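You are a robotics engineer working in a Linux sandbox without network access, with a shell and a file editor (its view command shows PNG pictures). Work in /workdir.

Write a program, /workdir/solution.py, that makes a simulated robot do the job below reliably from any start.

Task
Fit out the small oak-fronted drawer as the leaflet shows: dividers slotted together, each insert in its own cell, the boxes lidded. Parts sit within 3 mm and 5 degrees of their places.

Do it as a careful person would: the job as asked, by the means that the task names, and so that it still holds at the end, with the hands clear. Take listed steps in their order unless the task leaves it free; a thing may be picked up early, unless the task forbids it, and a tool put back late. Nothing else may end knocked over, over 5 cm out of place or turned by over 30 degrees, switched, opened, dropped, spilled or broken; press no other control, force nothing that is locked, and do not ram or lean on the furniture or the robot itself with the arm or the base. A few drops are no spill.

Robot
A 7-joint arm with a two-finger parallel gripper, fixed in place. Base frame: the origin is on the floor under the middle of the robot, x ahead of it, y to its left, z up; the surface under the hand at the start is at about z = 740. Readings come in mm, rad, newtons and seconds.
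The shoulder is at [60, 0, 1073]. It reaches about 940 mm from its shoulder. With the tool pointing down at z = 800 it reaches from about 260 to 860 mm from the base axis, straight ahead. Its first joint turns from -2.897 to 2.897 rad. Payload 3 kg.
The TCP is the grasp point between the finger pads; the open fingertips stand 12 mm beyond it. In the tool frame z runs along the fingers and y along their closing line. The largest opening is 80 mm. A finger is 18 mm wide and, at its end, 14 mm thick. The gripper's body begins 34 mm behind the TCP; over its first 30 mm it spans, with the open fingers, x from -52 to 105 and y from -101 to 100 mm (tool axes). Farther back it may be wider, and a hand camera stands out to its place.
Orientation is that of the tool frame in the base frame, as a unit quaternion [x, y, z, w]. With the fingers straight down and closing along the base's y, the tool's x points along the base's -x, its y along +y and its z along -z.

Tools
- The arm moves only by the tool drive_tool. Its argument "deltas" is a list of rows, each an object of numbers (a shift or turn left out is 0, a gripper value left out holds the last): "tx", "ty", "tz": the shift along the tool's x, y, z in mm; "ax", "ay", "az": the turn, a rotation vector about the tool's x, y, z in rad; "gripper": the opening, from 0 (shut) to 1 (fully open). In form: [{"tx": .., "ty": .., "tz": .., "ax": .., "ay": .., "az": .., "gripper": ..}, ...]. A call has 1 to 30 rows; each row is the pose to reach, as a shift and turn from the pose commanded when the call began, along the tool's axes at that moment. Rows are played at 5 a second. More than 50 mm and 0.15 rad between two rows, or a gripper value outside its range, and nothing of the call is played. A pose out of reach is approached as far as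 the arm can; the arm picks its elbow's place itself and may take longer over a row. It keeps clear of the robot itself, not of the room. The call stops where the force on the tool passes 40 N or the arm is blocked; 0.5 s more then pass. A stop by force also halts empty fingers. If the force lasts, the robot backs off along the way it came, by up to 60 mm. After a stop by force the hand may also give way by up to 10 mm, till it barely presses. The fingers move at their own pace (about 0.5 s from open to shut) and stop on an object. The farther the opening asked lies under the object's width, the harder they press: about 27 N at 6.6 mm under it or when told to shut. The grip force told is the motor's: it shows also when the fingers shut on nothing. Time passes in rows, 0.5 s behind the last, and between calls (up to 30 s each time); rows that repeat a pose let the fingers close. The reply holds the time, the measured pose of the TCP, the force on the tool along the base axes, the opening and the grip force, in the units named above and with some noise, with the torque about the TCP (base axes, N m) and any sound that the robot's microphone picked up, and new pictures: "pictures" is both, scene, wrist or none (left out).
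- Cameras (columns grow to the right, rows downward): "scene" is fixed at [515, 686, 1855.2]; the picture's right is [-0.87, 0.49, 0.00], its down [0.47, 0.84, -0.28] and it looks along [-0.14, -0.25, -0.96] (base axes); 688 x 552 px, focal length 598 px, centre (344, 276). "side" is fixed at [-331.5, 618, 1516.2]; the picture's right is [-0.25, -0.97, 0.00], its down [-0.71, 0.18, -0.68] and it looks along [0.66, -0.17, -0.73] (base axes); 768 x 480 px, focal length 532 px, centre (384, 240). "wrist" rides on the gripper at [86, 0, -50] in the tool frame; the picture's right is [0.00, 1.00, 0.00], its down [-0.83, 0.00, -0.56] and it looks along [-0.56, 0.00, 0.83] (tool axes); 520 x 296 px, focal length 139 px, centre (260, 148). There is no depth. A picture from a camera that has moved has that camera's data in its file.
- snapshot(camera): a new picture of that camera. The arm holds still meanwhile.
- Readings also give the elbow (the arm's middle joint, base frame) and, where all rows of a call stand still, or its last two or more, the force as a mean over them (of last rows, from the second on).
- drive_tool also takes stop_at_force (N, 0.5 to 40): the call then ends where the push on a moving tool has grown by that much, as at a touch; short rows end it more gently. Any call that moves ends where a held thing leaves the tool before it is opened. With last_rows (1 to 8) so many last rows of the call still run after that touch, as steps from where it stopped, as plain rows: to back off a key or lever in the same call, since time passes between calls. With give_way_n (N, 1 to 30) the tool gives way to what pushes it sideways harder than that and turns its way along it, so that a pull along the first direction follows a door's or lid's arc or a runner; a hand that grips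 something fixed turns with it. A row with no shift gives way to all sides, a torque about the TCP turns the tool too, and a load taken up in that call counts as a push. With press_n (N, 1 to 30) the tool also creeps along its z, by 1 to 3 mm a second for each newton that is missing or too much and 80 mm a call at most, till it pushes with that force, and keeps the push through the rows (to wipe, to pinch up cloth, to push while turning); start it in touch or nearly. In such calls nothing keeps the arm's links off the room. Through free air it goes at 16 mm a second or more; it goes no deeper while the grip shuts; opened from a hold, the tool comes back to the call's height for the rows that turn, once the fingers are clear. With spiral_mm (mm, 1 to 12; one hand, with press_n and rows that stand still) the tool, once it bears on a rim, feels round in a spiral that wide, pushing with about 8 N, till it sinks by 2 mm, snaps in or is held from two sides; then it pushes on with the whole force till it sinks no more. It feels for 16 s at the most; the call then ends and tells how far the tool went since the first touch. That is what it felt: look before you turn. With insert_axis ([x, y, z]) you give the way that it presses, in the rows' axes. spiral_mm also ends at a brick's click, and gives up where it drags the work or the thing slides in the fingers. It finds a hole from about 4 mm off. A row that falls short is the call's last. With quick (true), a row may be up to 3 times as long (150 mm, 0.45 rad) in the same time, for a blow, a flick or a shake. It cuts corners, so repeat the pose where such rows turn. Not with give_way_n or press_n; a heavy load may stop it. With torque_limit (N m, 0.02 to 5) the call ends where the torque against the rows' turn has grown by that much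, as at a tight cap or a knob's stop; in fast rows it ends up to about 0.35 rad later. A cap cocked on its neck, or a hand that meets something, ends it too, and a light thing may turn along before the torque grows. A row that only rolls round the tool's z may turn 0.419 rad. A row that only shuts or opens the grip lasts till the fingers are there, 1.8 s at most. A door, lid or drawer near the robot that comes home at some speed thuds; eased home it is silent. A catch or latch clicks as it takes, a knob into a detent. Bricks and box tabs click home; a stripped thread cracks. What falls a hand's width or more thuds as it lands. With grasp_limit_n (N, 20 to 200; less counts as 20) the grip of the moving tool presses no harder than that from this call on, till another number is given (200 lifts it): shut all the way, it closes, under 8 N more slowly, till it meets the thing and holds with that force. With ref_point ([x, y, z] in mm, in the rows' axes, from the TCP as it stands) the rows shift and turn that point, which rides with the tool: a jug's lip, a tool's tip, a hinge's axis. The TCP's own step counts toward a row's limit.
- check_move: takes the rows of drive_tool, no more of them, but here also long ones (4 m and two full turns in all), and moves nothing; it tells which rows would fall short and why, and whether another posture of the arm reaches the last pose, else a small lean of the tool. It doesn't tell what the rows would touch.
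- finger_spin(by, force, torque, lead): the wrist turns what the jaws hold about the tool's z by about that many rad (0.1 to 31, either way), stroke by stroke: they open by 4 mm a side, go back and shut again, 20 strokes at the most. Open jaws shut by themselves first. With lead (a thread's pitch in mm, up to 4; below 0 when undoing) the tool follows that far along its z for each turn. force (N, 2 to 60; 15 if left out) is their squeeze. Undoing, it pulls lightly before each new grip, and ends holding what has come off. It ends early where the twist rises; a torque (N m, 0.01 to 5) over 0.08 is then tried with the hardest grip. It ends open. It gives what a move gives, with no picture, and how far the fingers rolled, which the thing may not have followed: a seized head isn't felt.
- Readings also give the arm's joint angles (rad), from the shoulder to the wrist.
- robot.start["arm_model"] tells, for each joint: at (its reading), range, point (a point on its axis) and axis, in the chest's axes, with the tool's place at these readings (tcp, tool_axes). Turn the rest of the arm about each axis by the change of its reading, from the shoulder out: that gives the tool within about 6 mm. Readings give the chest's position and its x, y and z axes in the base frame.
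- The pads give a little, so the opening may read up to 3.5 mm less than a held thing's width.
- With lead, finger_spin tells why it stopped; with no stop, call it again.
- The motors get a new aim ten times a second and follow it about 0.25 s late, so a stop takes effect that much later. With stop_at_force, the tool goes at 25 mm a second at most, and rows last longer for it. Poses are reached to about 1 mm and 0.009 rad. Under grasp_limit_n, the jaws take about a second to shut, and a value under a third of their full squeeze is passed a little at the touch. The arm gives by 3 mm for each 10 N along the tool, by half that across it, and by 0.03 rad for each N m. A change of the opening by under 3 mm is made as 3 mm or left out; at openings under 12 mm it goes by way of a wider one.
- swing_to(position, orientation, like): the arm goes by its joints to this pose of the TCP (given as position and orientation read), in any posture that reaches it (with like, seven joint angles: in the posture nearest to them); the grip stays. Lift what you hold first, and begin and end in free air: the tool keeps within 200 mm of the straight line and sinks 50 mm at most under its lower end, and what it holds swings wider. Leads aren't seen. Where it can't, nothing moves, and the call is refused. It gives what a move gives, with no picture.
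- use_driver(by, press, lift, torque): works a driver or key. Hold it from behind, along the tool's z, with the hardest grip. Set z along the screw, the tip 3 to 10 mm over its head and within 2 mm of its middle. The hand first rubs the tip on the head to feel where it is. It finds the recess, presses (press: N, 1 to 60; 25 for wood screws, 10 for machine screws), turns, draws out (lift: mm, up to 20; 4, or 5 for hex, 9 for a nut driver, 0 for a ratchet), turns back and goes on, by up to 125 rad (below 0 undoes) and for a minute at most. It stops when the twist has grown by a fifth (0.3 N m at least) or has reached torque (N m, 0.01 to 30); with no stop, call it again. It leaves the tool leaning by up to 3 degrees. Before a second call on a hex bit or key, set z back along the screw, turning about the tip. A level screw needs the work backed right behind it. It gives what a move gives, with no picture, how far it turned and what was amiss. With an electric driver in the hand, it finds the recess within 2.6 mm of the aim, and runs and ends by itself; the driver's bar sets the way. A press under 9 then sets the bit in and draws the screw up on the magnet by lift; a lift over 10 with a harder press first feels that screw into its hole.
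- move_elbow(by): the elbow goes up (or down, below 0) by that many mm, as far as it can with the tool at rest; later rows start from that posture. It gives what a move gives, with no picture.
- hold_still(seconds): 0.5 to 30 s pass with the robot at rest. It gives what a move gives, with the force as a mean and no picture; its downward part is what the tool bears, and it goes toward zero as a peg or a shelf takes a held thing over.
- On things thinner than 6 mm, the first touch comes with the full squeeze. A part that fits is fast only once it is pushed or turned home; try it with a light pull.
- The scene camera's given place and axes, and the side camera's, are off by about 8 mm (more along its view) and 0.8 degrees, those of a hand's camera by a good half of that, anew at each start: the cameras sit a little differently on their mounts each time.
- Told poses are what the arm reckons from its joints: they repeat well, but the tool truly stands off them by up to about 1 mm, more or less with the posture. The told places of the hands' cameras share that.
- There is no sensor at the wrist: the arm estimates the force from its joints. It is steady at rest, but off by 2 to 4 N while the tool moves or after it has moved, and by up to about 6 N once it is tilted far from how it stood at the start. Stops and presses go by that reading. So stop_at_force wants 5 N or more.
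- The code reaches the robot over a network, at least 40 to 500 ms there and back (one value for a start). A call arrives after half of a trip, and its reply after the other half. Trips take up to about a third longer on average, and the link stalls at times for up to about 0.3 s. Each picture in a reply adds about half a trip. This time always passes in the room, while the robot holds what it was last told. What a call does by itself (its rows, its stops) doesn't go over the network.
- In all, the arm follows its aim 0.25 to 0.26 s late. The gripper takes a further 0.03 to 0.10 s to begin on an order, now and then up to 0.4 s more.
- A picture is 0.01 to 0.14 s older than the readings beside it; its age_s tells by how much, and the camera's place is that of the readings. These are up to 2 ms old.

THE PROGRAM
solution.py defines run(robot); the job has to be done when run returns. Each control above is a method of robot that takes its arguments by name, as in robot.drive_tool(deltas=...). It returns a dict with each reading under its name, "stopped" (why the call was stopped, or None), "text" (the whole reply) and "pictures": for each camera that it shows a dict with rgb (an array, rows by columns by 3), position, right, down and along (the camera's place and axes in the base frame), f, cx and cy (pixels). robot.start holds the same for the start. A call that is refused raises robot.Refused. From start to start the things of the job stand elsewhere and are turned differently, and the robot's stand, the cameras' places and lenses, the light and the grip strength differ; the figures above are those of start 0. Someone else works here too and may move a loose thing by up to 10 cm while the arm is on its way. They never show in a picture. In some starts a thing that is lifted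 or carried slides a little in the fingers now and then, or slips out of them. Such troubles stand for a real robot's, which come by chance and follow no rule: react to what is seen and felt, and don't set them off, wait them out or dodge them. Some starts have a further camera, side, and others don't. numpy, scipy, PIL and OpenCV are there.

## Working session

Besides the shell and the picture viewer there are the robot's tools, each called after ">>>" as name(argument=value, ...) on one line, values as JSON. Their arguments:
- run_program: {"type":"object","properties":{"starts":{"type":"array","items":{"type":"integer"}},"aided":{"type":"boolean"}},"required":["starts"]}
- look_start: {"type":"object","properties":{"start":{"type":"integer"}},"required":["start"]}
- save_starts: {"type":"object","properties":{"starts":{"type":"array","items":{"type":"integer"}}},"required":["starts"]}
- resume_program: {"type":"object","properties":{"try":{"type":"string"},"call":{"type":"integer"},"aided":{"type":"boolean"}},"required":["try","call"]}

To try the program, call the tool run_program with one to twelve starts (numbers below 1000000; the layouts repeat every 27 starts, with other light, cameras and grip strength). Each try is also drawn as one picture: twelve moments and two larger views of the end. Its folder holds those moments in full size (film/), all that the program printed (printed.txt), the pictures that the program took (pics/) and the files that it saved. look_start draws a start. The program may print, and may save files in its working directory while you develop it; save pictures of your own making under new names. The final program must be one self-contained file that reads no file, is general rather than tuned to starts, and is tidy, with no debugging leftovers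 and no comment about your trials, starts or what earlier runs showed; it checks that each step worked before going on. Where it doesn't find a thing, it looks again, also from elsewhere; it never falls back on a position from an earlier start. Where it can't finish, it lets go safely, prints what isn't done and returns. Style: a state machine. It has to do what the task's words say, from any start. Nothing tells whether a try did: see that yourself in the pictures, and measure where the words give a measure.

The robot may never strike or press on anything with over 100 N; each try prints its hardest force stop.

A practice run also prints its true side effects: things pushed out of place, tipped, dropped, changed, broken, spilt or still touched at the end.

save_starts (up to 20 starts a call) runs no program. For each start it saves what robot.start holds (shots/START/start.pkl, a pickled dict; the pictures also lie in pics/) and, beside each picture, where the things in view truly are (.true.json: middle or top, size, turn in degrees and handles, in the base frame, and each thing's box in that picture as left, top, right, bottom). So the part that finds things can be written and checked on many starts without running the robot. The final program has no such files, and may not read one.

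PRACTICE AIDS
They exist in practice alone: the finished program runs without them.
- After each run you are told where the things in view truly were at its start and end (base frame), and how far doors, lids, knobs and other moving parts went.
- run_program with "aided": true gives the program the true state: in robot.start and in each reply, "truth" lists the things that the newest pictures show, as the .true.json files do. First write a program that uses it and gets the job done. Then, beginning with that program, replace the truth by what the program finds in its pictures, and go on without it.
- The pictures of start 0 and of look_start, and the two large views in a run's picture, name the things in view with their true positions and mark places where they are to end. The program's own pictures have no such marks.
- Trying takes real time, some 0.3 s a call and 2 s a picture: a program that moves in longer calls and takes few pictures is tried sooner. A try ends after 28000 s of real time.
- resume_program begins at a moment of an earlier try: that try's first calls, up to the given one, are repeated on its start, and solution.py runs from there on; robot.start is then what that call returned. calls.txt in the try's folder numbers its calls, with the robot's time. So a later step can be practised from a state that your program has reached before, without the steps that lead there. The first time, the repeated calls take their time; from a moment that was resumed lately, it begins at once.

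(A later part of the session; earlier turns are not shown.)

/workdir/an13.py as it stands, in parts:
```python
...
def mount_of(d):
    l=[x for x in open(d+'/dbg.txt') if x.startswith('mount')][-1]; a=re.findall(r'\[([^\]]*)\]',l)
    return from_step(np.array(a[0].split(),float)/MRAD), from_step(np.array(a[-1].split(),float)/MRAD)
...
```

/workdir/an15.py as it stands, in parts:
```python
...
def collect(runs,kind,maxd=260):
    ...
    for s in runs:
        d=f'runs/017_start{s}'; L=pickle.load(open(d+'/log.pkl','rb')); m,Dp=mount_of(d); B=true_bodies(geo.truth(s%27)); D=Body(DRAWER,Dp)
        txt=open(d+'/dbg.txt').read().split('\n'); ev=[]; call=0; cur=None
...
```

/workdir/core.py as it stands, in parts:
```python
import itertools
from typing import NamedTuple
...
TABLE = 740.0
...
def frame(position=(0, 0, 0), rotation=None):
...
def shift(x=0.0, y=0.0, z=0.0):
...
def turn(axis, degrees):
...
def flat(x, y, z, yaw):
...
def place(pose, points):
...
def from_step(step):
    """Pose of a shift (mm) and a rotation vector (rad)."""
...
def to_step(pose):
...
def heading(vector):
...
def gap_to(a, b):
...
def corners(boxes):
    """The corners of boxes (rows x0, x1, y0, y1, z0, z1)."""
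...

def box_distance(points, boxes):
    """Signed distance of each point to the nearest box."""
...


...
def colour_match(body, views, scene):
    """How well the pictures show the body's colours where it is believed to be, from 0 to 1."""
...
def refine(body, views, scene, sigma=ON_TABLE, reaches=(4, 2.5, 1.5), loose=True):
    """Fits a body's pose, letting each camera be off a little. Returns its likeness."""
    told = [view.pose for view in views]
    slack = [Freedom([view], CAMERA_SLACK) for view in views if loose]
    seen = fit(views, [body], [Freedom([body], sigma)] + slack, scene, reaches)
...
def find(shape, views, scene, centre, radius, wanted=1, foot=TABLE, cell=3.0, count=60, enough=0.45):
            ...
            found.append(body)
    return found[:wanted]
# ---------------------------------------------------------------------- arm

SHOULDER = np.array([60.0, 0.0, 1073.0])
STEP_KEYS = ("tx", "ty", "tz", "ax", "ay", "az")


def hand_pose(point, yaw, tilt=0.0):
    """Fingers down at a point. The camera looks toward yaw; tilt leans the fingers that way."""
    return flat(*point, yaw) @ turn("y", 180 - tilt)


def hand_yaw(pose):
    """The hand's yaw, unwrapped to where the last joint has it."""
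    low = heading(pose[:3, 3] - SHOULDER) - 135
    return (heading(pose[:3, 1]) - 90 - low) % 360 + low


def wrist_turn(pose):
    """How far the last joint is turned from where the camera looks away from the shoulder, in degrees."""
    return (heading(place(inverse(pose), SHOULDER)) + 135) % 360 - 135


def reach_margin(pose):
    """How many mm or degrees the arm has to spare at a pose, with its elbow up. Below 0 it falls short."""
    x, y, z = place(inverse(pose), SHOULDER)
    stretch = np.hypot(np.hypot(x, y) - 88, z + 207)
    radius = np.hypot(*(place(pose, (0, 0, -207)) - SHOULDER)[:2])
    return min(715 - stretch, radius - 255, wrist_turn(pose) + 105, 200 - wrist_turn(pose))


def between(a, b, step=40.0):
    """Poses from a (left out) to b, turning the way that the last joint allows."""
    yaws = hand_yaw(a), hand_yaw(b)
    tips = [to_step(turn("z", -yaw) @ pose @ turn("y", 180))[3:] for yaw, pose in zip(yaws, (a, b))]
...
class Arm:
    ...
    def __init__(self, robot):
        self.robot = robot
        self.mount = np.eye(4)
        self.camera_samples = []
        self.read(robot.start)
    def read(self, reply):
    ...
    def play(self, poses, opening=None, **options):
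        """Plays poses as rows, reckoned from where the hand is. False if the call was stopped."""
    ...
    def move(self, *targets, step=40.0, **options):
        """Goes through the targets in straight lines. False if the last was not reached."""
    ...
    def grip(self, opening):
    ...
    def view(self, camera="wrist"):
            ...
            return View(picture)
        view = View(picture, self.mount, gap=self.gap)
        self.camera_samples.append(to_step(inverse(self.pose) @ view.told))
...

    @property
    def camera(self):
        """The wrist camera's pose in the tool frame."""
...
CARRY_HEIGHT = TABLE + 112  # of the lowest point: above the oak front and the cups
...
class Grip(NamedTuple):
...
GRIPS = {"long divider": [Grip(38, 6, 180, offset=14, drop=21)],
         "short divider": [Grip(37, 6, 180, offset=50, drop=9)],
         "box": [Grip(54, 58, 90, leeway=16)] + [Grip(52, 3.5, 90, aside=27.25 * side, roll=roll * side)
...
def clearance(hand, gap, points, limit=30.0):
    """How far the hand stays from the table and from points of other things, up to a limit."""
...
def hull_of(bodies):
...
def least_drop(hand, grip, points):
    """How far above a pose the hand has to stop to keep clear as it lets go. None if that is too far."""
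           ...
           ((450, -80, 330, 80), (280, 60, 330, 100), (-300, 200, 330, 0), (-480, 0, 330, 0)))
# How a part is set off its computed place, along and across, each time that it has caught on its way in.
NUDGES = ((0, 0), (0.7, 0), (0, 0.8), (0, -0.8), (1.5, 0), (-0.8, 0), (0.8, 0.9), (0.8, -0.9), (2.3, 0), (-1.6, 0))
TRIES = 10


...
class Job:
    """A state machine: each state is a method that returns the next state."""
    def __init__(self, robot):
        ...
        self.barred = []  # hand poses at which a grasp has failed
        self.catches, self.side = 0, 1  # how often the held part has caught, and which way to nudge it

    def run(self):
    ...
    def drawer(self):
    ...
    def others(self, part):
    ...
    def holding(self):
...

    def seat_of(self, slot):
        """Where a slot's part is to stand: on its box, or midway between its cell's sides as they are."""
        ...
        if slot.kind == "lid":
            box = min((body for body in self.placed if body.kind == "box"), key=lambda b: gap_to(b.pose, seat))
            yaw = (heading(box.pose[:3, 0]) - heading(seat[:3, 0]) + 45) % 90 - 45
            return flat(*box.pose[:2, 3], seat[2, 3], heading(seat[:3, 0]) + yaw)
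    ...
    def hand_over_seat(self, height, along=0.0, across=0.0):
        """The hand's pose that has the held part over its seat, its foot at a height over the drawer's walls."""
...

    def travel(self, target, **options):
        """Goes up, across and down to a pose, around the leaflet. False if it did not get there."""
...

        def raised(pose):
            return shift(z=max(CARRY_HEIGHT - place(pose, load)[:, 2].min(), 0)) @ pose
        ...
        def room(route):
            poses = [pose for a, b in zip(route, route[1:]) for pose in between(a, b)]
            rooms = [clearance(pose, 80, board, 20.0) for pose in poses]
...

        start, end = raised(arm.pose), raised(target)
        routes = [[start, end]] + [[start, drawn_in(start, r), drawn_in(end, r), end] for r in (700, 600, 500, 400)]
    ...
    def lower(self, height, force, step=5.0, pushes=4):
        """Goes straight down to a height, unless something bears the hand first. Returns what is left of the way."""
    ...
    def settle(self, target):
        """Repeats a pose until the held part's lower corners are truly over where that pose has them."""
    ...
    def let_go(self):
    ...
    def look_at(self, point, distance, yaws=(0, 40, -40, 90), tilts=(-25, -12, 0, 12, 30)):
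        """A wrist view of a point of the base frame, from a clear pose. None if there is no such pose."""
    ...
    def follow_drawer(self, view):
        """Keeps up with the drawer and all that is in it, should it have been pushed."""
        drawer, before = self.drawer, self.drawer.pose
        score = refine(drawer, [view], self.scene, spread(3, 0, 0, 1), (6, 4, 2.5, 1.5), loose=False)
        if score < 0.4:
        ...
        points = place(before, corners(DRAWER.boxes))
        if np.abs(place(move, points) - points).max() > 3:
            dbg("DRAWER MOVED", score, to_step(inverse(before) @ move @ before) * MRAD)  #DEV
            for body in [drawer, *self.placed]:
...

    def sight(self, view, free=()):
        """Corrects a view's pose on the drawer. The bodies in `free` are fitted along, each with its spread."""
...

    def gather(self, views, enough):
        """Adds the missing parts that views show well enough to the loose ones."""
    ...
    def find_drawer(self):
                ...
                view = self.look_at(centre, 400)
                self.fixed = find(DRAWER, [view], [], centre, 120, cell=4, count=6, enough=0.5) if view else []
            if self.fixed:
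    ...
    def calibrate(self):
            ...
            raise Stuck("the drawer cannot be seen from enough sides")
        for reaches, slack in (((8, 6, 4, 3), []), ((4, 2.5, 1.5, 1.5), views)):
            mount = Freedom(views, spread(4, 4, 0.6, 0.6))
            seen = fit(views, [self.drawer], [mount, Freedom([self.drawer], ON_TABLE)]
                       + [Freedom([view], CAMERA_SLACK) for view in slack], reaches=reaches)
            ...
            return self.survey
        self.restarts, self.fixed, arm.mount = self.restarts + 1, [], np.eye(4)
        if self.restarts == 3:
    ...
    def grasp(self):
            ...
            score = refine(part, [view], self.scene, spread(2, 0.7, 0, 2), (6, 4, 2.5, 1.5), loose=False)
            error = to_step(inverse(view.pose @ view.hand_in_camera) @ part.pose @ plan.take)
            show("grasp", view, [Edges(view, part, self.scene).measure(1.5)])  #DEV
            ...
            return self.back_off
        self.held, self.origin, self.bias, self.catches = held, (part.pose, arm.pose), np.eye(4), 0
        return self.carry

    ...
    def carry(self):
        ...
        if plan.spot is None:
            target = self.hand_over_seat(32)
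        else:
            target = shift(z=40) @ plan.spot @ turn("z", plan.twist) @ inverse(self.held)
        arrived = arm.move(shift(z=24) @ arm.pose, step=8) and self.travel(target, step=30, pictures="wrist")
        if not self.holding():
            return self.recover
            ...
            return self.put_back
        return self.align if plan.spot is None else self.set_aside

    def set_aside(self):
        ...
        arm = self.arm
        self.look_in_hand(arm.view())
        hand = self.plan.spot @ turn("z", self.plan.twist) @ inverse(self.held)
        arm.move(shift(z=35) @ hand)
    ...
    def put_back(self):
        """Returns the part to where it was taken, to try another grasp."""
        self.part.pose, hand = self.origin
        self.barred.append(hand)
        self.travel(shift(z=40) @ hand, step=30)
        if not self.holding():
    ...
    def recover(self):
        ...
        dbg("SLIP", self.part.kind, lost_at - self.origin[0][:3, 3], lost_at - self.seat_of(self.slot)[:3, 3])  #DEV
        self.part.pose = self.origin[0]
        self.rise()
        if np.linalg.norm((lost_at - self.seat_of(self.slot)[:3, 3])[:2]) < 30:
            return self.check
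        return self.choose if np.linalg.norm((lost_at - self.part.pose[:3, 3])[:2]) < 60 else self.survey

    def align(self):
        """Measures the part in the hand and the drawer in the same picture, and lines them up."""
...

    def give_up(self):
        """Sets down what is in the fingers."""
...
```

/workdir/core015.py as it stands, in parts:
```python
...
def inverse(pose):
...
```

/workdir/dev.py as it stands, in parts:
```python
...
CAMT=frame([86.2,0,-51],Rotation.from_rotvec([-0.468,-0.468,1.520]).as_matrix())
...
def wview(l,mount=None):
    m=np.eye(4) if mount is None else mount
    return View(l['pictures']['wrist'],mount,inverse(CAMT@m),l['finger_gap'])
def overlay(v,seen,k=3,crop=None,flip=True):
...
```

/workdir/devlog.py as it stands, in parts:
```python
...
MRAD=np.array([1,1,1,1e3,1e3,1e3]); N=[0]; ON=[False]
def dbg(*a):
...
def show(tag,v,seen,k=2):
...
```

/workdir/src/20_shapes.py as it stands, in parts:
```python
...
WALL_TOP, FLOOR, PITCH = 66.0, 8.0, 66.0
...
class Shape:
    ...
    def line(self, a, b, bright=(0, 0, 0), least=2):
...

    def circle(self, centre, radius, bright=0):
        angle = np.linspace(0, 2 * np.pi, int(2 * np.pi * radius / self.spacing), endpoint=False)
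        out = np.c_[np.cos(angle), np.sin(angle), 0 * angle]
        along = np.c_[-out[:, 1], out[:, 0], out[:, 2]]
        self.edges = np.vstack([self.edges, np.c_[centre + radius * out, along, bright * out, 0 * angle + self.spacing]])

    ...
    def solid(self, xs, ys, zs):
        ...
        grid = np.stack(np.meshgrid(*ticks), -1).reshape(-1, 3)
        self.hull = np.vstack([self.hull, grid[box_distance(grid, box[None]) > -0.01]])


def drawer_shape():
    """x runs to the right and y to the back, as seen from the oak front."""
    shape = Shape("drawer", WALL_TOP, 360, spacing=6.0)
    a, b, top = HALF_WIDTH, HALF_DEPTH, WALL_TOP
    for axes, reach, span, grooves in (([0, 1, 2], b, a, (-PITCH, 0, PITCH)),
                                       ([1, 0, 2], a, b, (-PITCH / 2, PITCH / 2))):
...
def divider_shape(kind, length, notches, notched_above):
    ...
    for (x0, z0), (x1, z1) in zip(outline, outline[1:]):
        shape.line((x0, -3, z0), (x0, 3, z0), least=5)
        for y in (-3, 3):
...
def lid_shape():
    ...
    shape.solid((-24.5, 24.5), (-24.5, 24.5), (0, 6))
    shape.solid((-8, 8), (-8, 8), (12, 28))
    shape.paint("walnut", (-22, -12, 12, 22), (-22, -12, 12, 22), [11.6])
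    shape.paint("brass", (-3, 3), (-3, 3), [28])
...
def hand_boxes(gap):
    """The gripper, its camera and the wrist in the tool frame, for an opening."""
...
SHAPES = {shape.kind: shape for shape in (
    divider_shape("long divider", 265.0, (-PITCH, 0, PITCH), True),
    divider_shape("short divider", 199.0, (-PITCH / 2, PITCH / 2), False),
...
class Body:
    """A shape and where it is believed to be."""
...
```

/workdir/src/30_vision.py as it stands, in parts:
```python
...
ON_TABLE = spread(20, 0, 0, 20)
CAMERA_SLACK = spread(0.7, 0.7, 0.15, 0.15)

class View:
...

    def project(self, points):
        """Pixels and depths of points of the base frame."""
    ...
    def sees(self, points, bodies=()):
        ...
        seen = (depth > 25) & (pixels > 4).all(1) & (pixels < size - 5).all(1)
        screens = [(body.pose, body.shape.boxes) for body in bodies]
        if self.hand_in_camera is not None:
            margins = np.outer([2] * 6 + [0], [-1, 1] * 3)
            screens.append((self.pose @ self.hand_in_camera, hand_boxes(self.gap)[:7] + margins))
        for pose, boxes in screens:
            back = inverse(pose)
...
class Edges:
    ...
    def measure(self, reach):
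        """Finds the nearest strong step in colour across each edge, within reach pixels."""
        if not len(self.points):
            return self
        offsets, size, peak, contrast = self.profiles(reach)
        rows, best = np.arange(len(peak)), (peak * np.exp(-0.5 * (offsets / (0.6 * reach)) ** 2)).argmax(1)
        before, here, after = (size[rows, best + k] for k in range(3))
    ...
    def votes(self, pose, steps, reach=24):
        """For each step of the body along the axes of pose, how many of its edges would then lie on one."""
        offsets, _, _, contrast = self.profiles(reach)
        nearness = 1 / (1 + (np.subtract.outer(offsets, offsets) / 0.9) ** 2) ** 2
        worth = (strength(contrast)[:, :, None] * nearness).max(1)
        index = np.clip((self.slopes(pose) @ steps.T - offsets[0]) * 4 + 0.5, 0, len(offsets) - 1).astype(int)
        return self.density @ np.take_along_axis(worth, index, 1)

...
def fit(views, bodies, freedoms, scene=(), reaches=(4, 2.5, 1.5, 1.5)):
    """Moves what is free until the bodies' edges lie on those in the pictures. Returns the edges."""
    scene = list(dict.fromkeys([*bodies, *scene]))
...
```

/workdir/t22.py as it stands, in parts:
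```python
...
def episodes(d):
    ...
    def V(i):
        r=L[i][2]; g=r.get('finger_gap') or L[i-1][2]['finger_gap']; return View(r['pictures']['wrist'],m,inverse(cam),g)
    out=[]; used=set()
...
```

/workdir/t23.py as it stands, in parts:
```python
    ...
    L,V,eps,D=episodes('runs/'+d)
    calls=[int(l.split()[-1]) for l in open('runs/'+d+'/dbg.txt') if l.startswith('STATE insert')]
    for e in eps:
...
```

View /workdir/v/a.png

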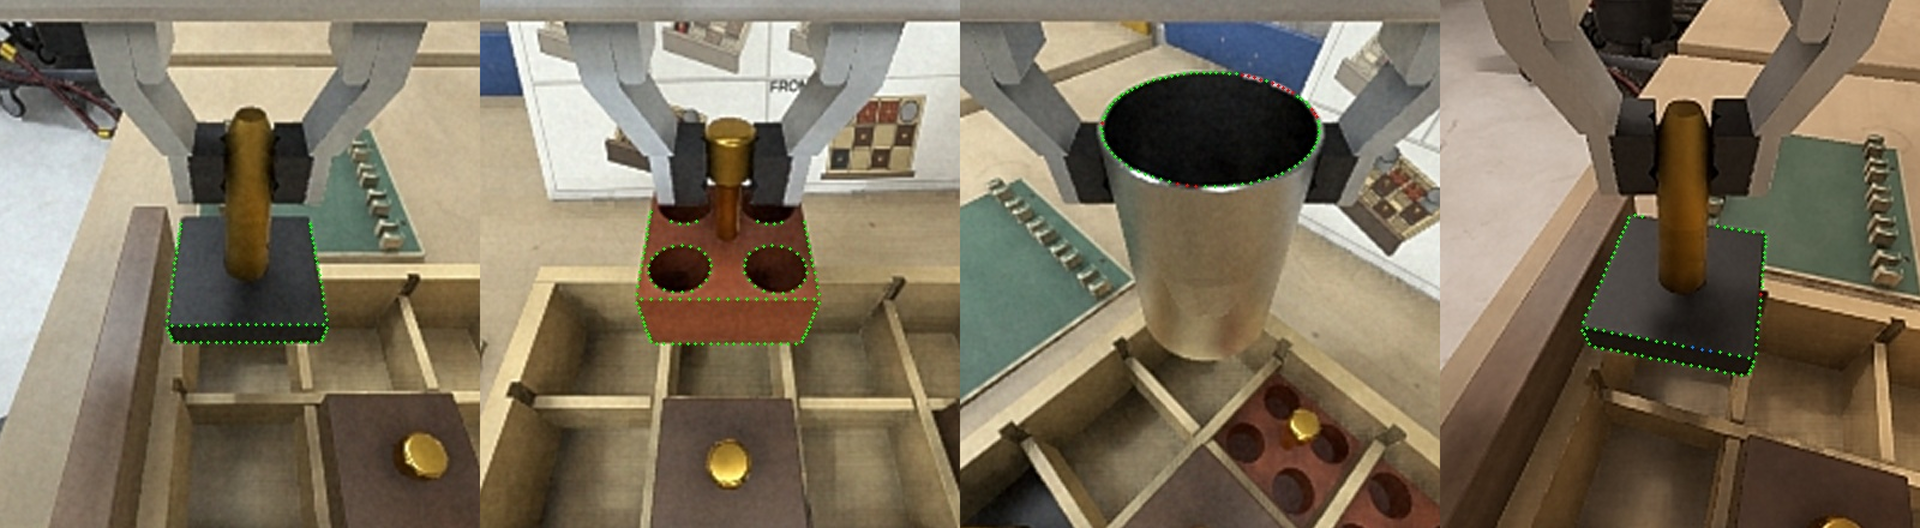

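```bash
cd /workdir && python3 - <<'E'
def sub(p,*pairs):
    s=open(p).read()
    for a,b in pairs:
        if isinstance(a,tuple):
            i=s.index(a[0]); j=s.index(a[1],i); s=s[:i]+b+s[j:]
        else:
            assert a in s,a; s=s.replace(a,b)
    open(p,'w').write(s)
sub('src/10_geometry.py',('import itertools','import copy\nimport itertools'),
('''def box_distance(points''','''def grown(boxes, margin):
    return boxes + np.multiply.outer(margin, (-1, 1) * 3)


def box_distance(points'''))
sub('src/20_shapes.py',
('''shape.line((x0, -3, z0), (x0, 3, z0), least=5)''','''shape.line((x0, -3, z0), (x0, 3, z0), least=8)'''),
('''    def circle(self, centre, radius, bright=0):
        angle = np.linspace(0, 2 * np.pi, int(2 * np.pi * radius / self.spacing), endpoint=False)
''','''    def circle(self, centre, radius, bright=0, spacing=None):
        spacing = spacing or self.spacing
        angle = np.linspace(0, 2 * np.pi, int(2 * np.pi * radius / spacing), endpoint=False)
'''),
('0 * angle + self.spacing]])','0 * angle + spacing]])'),
('''        self.hull = np.vstack([self.hull, grid[box_distance(grid, box[None]) > -0.01]])
''','''        self.hull = np.vstack([self.hull, grid[box_distance(grid, box[None]) > -0.01]])

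    def upper(self):
        """The shape with only the edges of its outline's level and above."""
        shape = copy.copy(self)
        shape.edges = self.edges[self.edges[:, 2] > self.level - 0.1]
        return shape
'''),
('''    shape.solid((-8, 8), (-8, 8), (12, 28))
''','''    shape.solid((-7, 7), (-7, 7), (12, 27.5))
    shape.circle((0, 0, 27.5), 7.5, spacing=1.5)
'''))
sub('src/30_vision.py',
(('CAMERA_SLACK = ','    def project(self'),'''MOUNT_SLACK = spread(4, 7, 0.6, 0.6)  # of a camera as told
CAMERA_SLACK = spread(0.7, 0.7, 0.15, 0.15)  # of the wrist camera once its mount is known


class View:
    """One picture, with the pose of its camera and, for the wrist camera, of the hand."""

    def __init__(self, picture, mount=None):
        self.rgb = picture["rgb"]
        self.image = cv2.GaussianBlur((self.rgb.astype(np.float32) / 255) ** 2.2, (0, 0), 0.6)
        self.logs = np.log(cv2.GaussianBlur(self.rgb.astype(np.float32), (0, 0), 0.5) + 8)
        self.table_colour = None
        axes = Rotation.from_matrix(np.c_[picture["right"], picture["down"], picture["along"]])
        self.told = frame(picture["position"], axes.as_matrix())
        self.pose, self.slack = (self.told, MOUNT_SLACK) if mount is None else (self.told @ mount, CAMERA_SLACK)
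        self.focal = picture["f"]
        self.centre = np.array([picture["cx"], picture["cy"]]) - 0.5
        self.hand_in_camera = np.eye(4)
        self.riders = []  # what moves with the hand and blocks the view: poses in the tool frame, and boxes

    @property
    def hand(self):
        return self.pose @ self.hand_in_camera

    def from_hand(self):
        """The same view in the tool frame."""
        view = copy.copy(self)
        view.pose = inverse(self.hand_in_camera)
        return view

'''),
(('        screens = [(body.pose','        for pose, boxes in screens'),'''        screens = [(body.pose, body.shape.boxes) for body in bodies]
        screens += [(self.hand @ pose, boxes) for pose, boxes in self.riders]
'''),
('return self.density @ np.take_along_axis(worth, index, 1)','return np.take_along_axis(worth, index, 1).sum(0)'),
('''        offsets, _, _, contrast = self.profiles(reach)
''','''        if not len(self.points):
            return np.zeros(len(steps))
        offsets, _, _, contrast = self.profiles(reach)
'''))
sub('src/40_find.py',('Freedom([view], CAMERA_SLACK) for view in views if loose','Freedom([view], view.slack) for view in views if loose'),
('''    return found[:wanted]
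''','''    return found[:wanted]


# Ways in which a part can move between two fingers: along them, downward, and round their closing line.
SLIDES = np.array(list(itertools.product(np.arange(-5, 5.1, 0.25), [0], np.arange(-9, 2.1, 0.5),
                                         [0], np.arange(-0.1, 0.101, 0.005), [0])))


def pose_in_hand(shape, held, views, twirl):
    """A part's pose in the tool frame by views: near `held`, unless it has clearly slid or turned."""
    views, body, tcp = [view.from_hand() for view in views], Body(shape, held), inverse(held)
    pivot = flat(*tcp[:3, 3], heading(tcp[:3, 1]) - 90)

    def stepped(pose, step):
        return pose @ pivot @ from_step(step) @ inverse(pivot)

    def search(start, pitch=0.0):
        tipped = np.r_[0, 0, 0, 0, pitch, 0]
        body.pose = stepped(start, tipped)
        seen = fit(views, [body], [Freedom([body], (0.2, 0.7, 0.2, 0.005, 0.002, twirl), pivot)])
        votes = sum(edges.votes(body.pose @ pivot, SLIDES) for edges in seen)
        size = np.linalg.norm((SLIDES + tipped) * (1, 0, 1, 0, 100, 0), axis=1)
        worth = votes / (sum(len(edges.points) for edges in seen) + 1) - 0.02 * np.minimum(size, 1) ** 2 - size / 1000
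        return worth.max(), stepped(body.pose, SLIDES[worth.argmax()])

    pitches = (-0.3, -0.15, 0, 0.15, 0.3) if "divider" in shape.kind else (0,)
    worth, body.pose = search(max((search(held, pitch) for pitch in pitches), key=lambda pair: pair[0])[1])
    seen = fit(views, [body], [Freedom([body], (0.3, 0.5, 0.3, 0.004, 0.002, twirl), pivot)], reaches=(2, 1.5))
    dbg("in hand", len(views), worth, to_step(inverse(held @ pivot) @ body.pose @ pivot) * MRAD)  #DEV
    for view in views: show("hand", view, seen)  #DEV
    return body.pose


'''))
sub('src/50_arm.py',('        self.mount = np.eye(4)\n','        self.mount = None  # from the wrist camera\'s told pose to its true one, once that is known\n'),
(('        view = View(picture, self.mount, gap','    @property\n    def camera'),'''        view = View(picture, self.mount)
        self.camera_samples.append(to_step(inverse(self.pose) @ view.told))
        view.hand_in_camera = inverse(from_step(np.mean(self.camera_samples, 0)) @ inverse(view.told) @ view.pose)
        view.riders = [(np.eye(4), grown(hand_boxes(self.gap)[:7], [2] * 6 + [0]))]
        return view


'''))
s=open('src/50_arm.py').read(); open('src/50_arm.py','w').write(s[:s.index('    @property\n    def camera')])
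sub('src/60_plan.py',('Grip(37, 6, 180, offset=50, drop=9)','Grip(37, 6, 180, offset=14, drop=16)'))
sub('src/70_job.py',
(('# How a part is set off','TRIES = 10'),'''# Places round the seat to look at a held part from, in mm toward the camera and sideways.
HOVERS = ((35, 0), (-70, 0), (-40, 0), (0, 45), (0, -45), (20, 0))
# How a part is set off its computed place, along and across, each time that it has caught on its way in.
NUDGES = ((0, 0), (0, 0), (0, 0.8), (0, -0.8), (0.8, 0), (-0.8, 0), (0.9, 0.9), (-0.9, -0.9), (0.9, -0.9), (-0.9, 0.9))
'''),
('''        self.catches, self.side = 0, 1  # how often the held part has caught, and which way to nudge it
''','''        self.catches, self.side = 0, 0  # how often the held part has caught, and at which end last
        self.felt = False  # whether the part was felt to reach its seat
'''),
(('    def travel(self','        def raised(pose)'),'''    def room(self, poses):
        """How far the hand and its load stay from the leaflet and from the arm's limits, up to 20 mm."""
        board = hull_of(self.fixed[1:])
        rooms = [min(clearance(pose, 80, board, 20.0), 20 + 3 * reach_margin(pose)) for pose in poses]
        if self.held is not None and len(board):
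            rooms += [box_distance(place(inverse(pose @ self.held), board), self.part.shape.boxes).min()
                      for pose in poses]
        return min(rooms)

    def travel(self, target, **options):
        """Goes up, across and down to a pose, around the leaflet. False if it did not get there."""
        arm, load = self.arm, corners(hand_boxes(80))
        if self.held is not None:
            load = np.vstack([load, place(self.held, corners(self.part.shape.boxes))])

'''),
(('            poses = [pose for a, b in zip(route','        start, end = raised'),'''            return self.room([pose for a, b in zip(route, route[1:]) for pose in between(a, b)])

'''),
('''        score = refine(drawer, [view], self.scene, spread(3, 0, 0, 1), (6, 4, 2.5, 1.5), loose=False)''','''        score = refine(drawer, [view], self.others(self.part), spread(3, 0, 0, 1), (6, 4, 2.5, 1.5), loose=False)'''),
('.max() > 3:\n            dbg("DRAWER','.max() > 2:\n            dbg("DRAWER'),
(('    def sight(self','    def gather('),'''    def sight(self, views, boxes=()):
        """Corrects the poses of views on the drawer, fitting the dividers and the given boxes along."""
        self.follow_drawer(views[-1])
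        reckoned, dividers = views[-1].pose, [body for body in self.placed if "divider" in body.kind]
        freedoms = ([Freedom([view], spread(1.2, 1.2, 0.25, 0.25)) for view in views]
                    + [Freedom([body], (0.3, 0.4, 0.1, 0.008, 0, 0.003)) for body in dividers]
                    + [Freedom([body], spread(0.8, 0, 0, 1.2)) for body in boxes])
        seen = fit(views, [self.drawer, *dividers, *boxes], freedoms, self.others(self.part))
        self.bias = views[-1].pose @ inverse(reckoned)
        dbg("sight", support(seen), *[(f.step * f.sigma * MRAD).round(1) for f in freedoms[:len(views)] + freedoms[len(views) + len(dividers):]])  #DEV
        for view in views[-2:-1]: show("sight", view, seen)  #DEV

    def look_in_hand(self, views):
        """Measures how the part sits in the fingers. Returns how far it has turned about its y axis, in rad."""
        shape, before = self.part.shape, self.held
        self.held = pose_in_hand(shape, before, views, 0.03 if self.plan.grip.yaw_step < shape.period < 180 else 0.005)
        for view in views:
            view.riders = view.riders + [(self.held, grown(shape.boxes, 1.5))]
        return to_step(inverse(before) @ self.held)[4]

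    def sits(self, slot, part, views):
        """Whether views show a part in its seat rather than caught above or beside it. Sets its pose and score."""
        seat, scene = self.seat_of(slot), self.others(part)
        body = Body(part.shape.upper() if slot.kind == "lid" else part.shape, seat)

        def attempt(height, sigma):
            body.pose = shift(z=height) @ seat
            edges = support(fit(views, [body], [Freedom([body], sigma)], scene))
            return (edges + 0.2) * (colour_match(body, views, scene) + 0.2) / 1.44, body.pose

        home = attempt(0, spread(1, 0.4, 0, 1.5))
        other = max((attempt(height, spread(2, 3, 3, 3)) for height in (0, 5, 14, 25, 40)), key=lambda pair: pair[0])
        points = corners(part.shape.boxes)
        off = np.abs(place(other[1], points) - place(seat, points))[:, 2].max()
        seated = other[0] < home[0] + 0.08 or off < 3.5
        part.score, part.pose = home if seated else other
        dbg("sits", slot, len(views), seated, home[0], to_step(inverse(seat) @ home[1])[[0, 1, 2, 5]] * [1, 1, 1, 1e3], other[0], off, (to_step(inverse(seat) @ other[1]) * MRAD).round(1))  #DEV
        show("sits", views[-1], [Edges(views[-1], part, scene).measure(1.5)])  #DEV
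        return seated

'''),
('centre, 120, cell=4, count=6, enough=0.5) if view','centre, 120, cell=4, count=6, enough=0.4) if view'),
('''        for reaches, slack in (((8, 6, 4, 3), []), ((4, 2.5, 1.5, 1.5), views)):
            mount = Freedom(views, spread(4, 4, 0.6, 0.6))
''','''        arm.mount = np.eye(4)
        for reaches, slack in (((12, 8, 6, 4, 3), []), ((4, 2.5, 1.5, 1.5), views)):
            mount = Freedom(views, MOUNT_SLACK)
'''),
('self.restarts + 1, [], np.eye(4)','self.restarts + 1, [], None'),
('inverse(view.pose @ view.hand_in_camera) @ part.pose','inverse(view.hand) @ part.pose'),
('''        self.held, self.origin, self.bias, self.catches = held, (part.pose, arm.pose), np.eye(4), 0
''','''        self.held, self.origin, self.bias = held, (part.pose, arm.pose), np.eye(4)
        self.catches, self.side, self.felt = 0, 0, False
'''),
('''            target = self.hand_over_seat(32)
''','''            target = self.hand_over_seat(HOVER)
'''),
('''self.travel(target, step=30, pictures="wrist")
        if not self.holding():''','''self.travel(target, step=30)
        if not self.holding():'''),
('return self.align if plan.spot is None','return self.measure if plan.spot is None'),
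('''        self.look_in_hand(arm.view())
        hand = self.plan.spot''','''        self.look_in_hand([arm.view()])
        hand = self.plan.spot'''),
('''        self.part.pose, hand = self.origin
        self.barred.append(hand)
''','''        self.part.pose = self.origin[0]
        self.barred.append(self.origin[1])
        hand = self.part.pose @ inverse(self.held)
'''),
(('    def align(self)','    def give_up(self)'),'''    def measure(self):
        """Looks at the held part against changing backgrounds, and in the same pictures at its seat."""
        arm, hover, views = self.arm, self.hand_over_seat(HOVER), []
        level = turn("z", hand_yaw(hover) + 180)
        hands = [shift(*place(level, (*offset, 0))) @ hover for offset in HOVERS]
        for hand in [hand for hand in hands if self.room([hand]) >= 15][:2] + [hover]:
            arrived = self.travel(hand, step=30, pictures="wrist")
            if not self.holding():
                return self.recover
            views.append(arm.view())
        if not arrived:
            return self.put_back
        self.look_in_hand(views)
        below = self.box_under(self.slot)
        if below:
            below.part.pose = self.seat_of(below)
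        self.sight(views, [below.part] if below else [])
        tipped = to_step(self.plan.take @ self.held)[4]
        return self.level if "divider" in self.part.kind and abs(tipped) > 0.05 else self.insert

    def level(self):
        """Levels a divider in the fingers: rests its low end on the wall beside its groove, and rights the hand."""
        arm, seat = self.arm, self.seat_of(self.slot) @ turn("z", self.plan.twist)
        low_end = np.sign(to_step(self.plan.take @ self.held)[4])
        hand = self.hand_over_seat(0, along=5 * low_end, across=14)
        upright = frame(hand[:3, 3], (seat @ self.plan.take)[:3, :3])
        self.catches += 0.5
        if not arm.move(shift(z=15) @ hand, step=20, stop_at_force=12) or self.catches >= len(NUDGES):
            return self.put_back
        self.lower(hand[2, 3], 6)
        resting = arm.pose @ self.held
        arm.play([hand @ from_step(k * to_step(inverse(hand) @ upright)) for k in np.linspace(0.1, 1, 10)] + [upright],
                 stop_at_force=20)
        dbg("level", arm.pose[2, 3] - hand[2, 3], arm.force, to_step(inverse(hand) @ upright) * MRAD)  #DEV
        self.held = inverse(arm.pose) @ resting
        arm.move(shift(z=20) @ arm.pose, step=10)
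        return self.measure

    def insert(self):
        """Lowers the part to its seat by touch. If it catches on the way, it is lifted and measured again."""
        arm, kind = self.arm, self.slot.kind
        along, across = NUDGES[int(self.catches)]
        top = self.hand_over_seat(7, along + 0.6 * self.side, across)
        seat = self.hand_over_seat(self.slot.pose[2, 3] - WALL_TOP)
        drop = least_drop(self.bias @ seat, self.plan.grip, hull_of(self.others(self.part)))
        drop = self.plan.grip.drop if drop is None else drop
        caught = not arm.move(shift(z=15) @ top, top, step=12, stop_at_force=12)
        if not caught:
            self.settle(top)
            dbg("top", self.catches, self.side, to_step(inverse(top) @ arm.pose) * MRAD)  #DEV
        if not caught and "divider" in kind:
            # One end that hangs on a wall takes little force, but turns the divider in the fingers.
            caught, held = self.lower(top[2, 3] - 24, 6, step=2.5, pushes=1) > 2.5, self.held
            tipped = self.look_in_hand([arm.view()]) if self.holding() else 0.0
            caught |= abs(tipped) > 0.06
            self.side = np.sign(tipped) * (abs(tipped) > 0.03)
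            self.held = self.held if caught else held
        if not caught:
            press = 0 if drop else 2
            left = self.lower(seat[2, 3] + drop - press, 6) - press
            caught = left > (1.6 + 0.15 * self.catches if kind == "lid" else 8)
            dbg("insert", left, "drop", drop, arm.force, arm.gap)  #DEV
        if not self.holding():
            return self.recover
        if not caught:
            self.felt = True
            self.let_go()
            return self.check
        dbg("CAUGHT", kind, self.catches, top[2, 3] - arm.pose[2, 3], self.side)  #DEV
        self.catches += 1
        arm.move(shift(z=20) @ top, step=10)
        return self.measure if self.catches < len(NUDGES) else self.put_back

    def check(self):
        """Makes sure in two pictures that the part sits in its place."""
        part, slot, views = self.part, self.slot, [self.arm.view()]
        part.pose = self.seat_of(slot)
        aside = wrist_turn(self.arm.pose) + np.array((70, -70, 110, -110, 0))
        views += filter(None, [self.look_at(place(part.pose, (0, 0, part.shape.level)), 150, aside, (0, -12, 12))])
        self.sight(views)
        seated = self.sits(slot, part, views)
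        if not self.felt and part.score < 0.35:
            return self.survey
        if self.felt and not seated and slot.tries > 3:
            seated, part.pose = True, self.seat_of(slot)
        if seated:
            self.loose.remove(part)
            slot.part = part
            print(f"Placed the {slot}.")
        return self.choose

    def inspect(self):
        """Looks over the finished drawer, and takes up again what is out of its place."""
        views = [self.look_at(place(self.drawer.pose, (x, 0, 60)), 200, yaws, (0, -12, 12))
                 for x, yaws in ((-50, (-40, 0)), (50, (60, 0)))]
        views = [view for view in views if view]
        if views:
            self.sight(views)
        for slot in self.slots:
            if views and "divider" not in slot.kind and slot.kind != "box" and slot.tries <= 3:
                if not self.sits(slot, slot.part, views):
                    self.loose.append(slot.part)
                    slot.part = None
        return self.choose if self.loose else self.finish

'''),
('''    def seat_of(self, slot):''','''    def box_under(self, slot):
        """The slot of the box that a lid's slot lies on. None for other slots."""
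        boxes = [other for other in self.slots if other.kind == "box" and slot.kind == "lid"]
        return min(boxes, key=lambda other: gap_to(other.pose, slot.pose), default=None)

    def seat_of(self, slot):'''),
('''            box = min((body for body in self.placed if body.kind == "box"), key=lambda b: gap_to(b.pose, seat))
''','''            box = self.box_under(slot).part
'''),
('TRIES = 10\n','HOVER = CARRY_HEIGHT - TABLE - WALL_TOP\nTRIES = 10\n'))
sub('dev.py',("    return View(l['pictures']['wrist'],mount,inverse(CAMT@m),l['finger_gap'])","    return mkview(l['pictures']['wrist'],mount,inverse(CAMT@m),l['finger_gap'])\ndef mkview(p,m,hic,gap):\n    v=View(p,m); v.hand_in_camera=hic; v.riders=[(np.eye(4),grown(hand_boxes(gap)[:7],[2]*6+[0]))]; return v"))
sub('t22.py',("return View(r['pictures']['wrist'],m,inverse(cam),g)","return mkview(r['pictures']['wrist'],m,inverse(cam),g)"))
E
./build.sh; cat > t32.py <<'E'
# seat check of lids on the logged pictures
from t22 import *
import core
for s in sys.argv[1:]:
    d=f'runs/017_start{s}'; L,V,eps,D=episodes(d); T=open(d+'/dbg.txt').read().split('\n')
    class R: start=L[0][2]
    J=Job(R); J.fixed=[D]; left=None
    for i,l in enumerate(T):
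        if l.startswith('DRAWER MOVED'): D.pose=D.pose@from_step(np.array(re.findall(r'\[([^\]]*)\]',l)[0].split(),float)/MRAD)
        if l.startswith('plan'): name=l[5:l.index(')')+1]
        if l.startswith('insert'): left=l.split()[1]
        if l.startswith('STATE check') and name.startswith('lid'):
            c=int(l.split()[-1]); nx=int(next(x for x in T[i+1:] if x.startswith('STATE')).split()[-1])
            views=[V(q) for q in range(c,nx+2) if 'wrist' in L[q][2]['pictures']]
            slot=next(x for x in J.slots if str(x)==name)
            for x in J.slots: x.part=Body(SHAPES[x.kind],D.pose@x.pose) if J.slots.index(x)<J.slots.index(slot) else None
            part=J.part=Body(SHAPES['lid'],D.pose@slot.pose); J.loose=[part]
            core.dbg=lambda *a: a[0]=='sits' and print(s,left,*[round(x,2) if isinstance(x,float) else x for x in a[1:]])
            J.sight(views); J.sits(slot,part,views)
E
(python3 t32.py 27 30 40 42 > r1.txt 2>&1 & python3 t32.py 43 48 50 53 > r2.txt 2>&1; wait); cat r1.txt r2.txt | sed 's/  */ /g; s/lid at//' | cut -c1-140
```

```text
27 3.37  (33, -66) 3 False 0.59 [ -1.19 0.64 0.54 -54.05] 0.84 6.2 [ -0.7 -2.5 2. -133.5 -12. -26.1]
27 0.2  (33, -66) 2 True 0.78 [ 1.01 -0.38 -0.35 -2.42] 0.82 2.68 [ -0. 0.4 -2.2 -4.1 -13.2 -10.2]
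27 -0.4  (99, 0) 2 True 0.79 [ 0.89 -0.41 -0.22 8.43] 0.8 0.77 [ 1. -0.7 0. -14.8 -11.1 7.4]
27 -1.36  (-33, 0) 3 True 0.69 [ 1.57 -0.25 -0.7 -8.75] 0.72 1.86 [ 1.5 -0.2 -1.2 -7. -15.9 -2.6]
30 -0.48  (33, -66) 2 True 0.68 [ 0.86 0.32 -0.61 -11.38] 0.69 2.46 [ 0.6 0.9 -1.6 1.1 -27.5 -27.9]
30 -1.67  (99, 0) 2 True 0.68 [ 0.62 -1.12 -0.31 -1.73] 0.68 2.01 [ 0.5 -1. -0.8 -13.9 27.6 13.9]
30 -1.53  (-33, 0) 3 True 0.66 [ 0.47 1.36 -0.46 -12.42] 0.69 1.45 [ 1. 1.2 -0.6 -2.8 -26.4 -11.4]
40 -1.11  (33, -66) 2 True 0.73 [-0.03 0.52 -0.63 -6.88] 0.73 1.71 [ -0.3 0.7 -1.1 -3.7 -16.8 -15. ]
40 -0.51  (99, 0) 2 False 0.12 [-0.26 -0.18 0.04 21.66] 0.27 43.15 [-0.1 1.4 42.8 1.4 -9.2 51.1]
40 1.5  (-33, 0) 3 True 0.21 [-0.61 1.85 0.21 -0.95] 0.26 13.54 [ 0.2 -1.2 12.6 -31.1 0.3 -1.6]
42 1.17  (33, -66) 3 True 0.47 [ -0.94 -2.97 -0.14 -58.82] 0.5 2.91 [ -1.6 -2.6 -1.4 -49.7 -1.6 -15. ]
42 -1.6  (99, 0) 2 True 0.71 [ 1.52 -1.44 -0.11 0.63] 0.69 3.16 [ 0.6 -0.3 -1.9 1.2 40.6 2.2]
42 -1.31  (-33, 0) 2 True 0.69 [ 0.63 -0.92 -0.7 0.33] 0.72 2.24 [ 0.6 0.2 -2.1 3.1 -1.3 2.3]
43 -0.89  (33, -66) 3 False 0.64 [ -0.28 -2.44 0.78 -23.75] 0.79 6.28 [ 2.1 -5.7 5.6 -14. -9.5 -10. ]
43 -1.0  (33, -66) 2 True 0.67 [-0.22 -1.24 -0.29 -2.51] 0.72 1.94 [ -0.1 -0.6 -0.5 -24.6 -24.9 -3.6]
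43 -1.19  (99, 0) 3 False 0.62 [ 4.43 0.19 1.21 13.31] 0.77 5.79 [ 6. -1.8 5. -16.6 10.1 22.3]
43 1.71  (99, 0) 2 True 0.66 [ 1.27 1.41 -0.14 -0.19] 0.7 1.73 [ 0.9 2.2 -1.1 2.9 19.3 3.7]
43 -1.2  (-33, 0) 2 True 0.67 [ 0.01 0.87 -0.68 -4.07] 0.76 3.01 [-1. 1.6 -2.8 -5.2 -1.5 -7.9]
48 3.03  (33, -66) 2 False 0.56 [-0.08 -3.51 0.03 -4.97] 0.83 7.88 [ 0.4 -3.6 3.3 -151. -8.7 5.7]
48 -0.92  (99, 0) 2 True 0.63 [ 0.99 -0.38 -0.47 9.14] 0.64 1.05 [ 1. -0.6 -0.5 -17.4 0.9 9.4]
48 -1.16  (-33, 0) 2 True 0.75 [ 0.16 -2.38 -0.63 2.88] 0.75 1.42 [ 0.2 -2.1 -1. 3.3 -10.7 -2.2]
50 2.1  (33, -66) 2 False 0.07 [ 0.88 -0.05 0.2 -7.04] 0.15 30.13 [ 0.9 0.2 26.4 99.2 32.2 6.7]
50 -1.65  (99, 0) 2 True 0.07 [-0.18 -0.34 0.03 4.78] 0.11 25.4 [ -0.3 -2. 22.9 -11.7 77.6 28.4]
50 -1.23  (-33, 0) 1 True 0.79 [ 0.59 0.26 -0.85 9.26] 0.84 2.05 [-0.1 0.1 -1.9 -2. -1.6 10.6]
53 -1.63  (33, -66) 2 True 0.72 [ 0.53 -1.22 -0.12 -10.21] 0.85 2.97 [-0.3 1. -2.8 -3.1 -2.1 -0.7]
53 0.36  (99, 0) 2 True 0.77 [ 1.61 -0.92 -0.35 -5.43] 0.7 3.6 [ 0.6 -0.1 -2. -8.1 46.9 6.5]
53 -1.04  (-33, 0) 2 True 0.18 [ -0.32 -1.03 -0.19 -13.33] 0.2 7.13 [ 0.4 -0.1 5. 16.8 -58.2 64.1]
```

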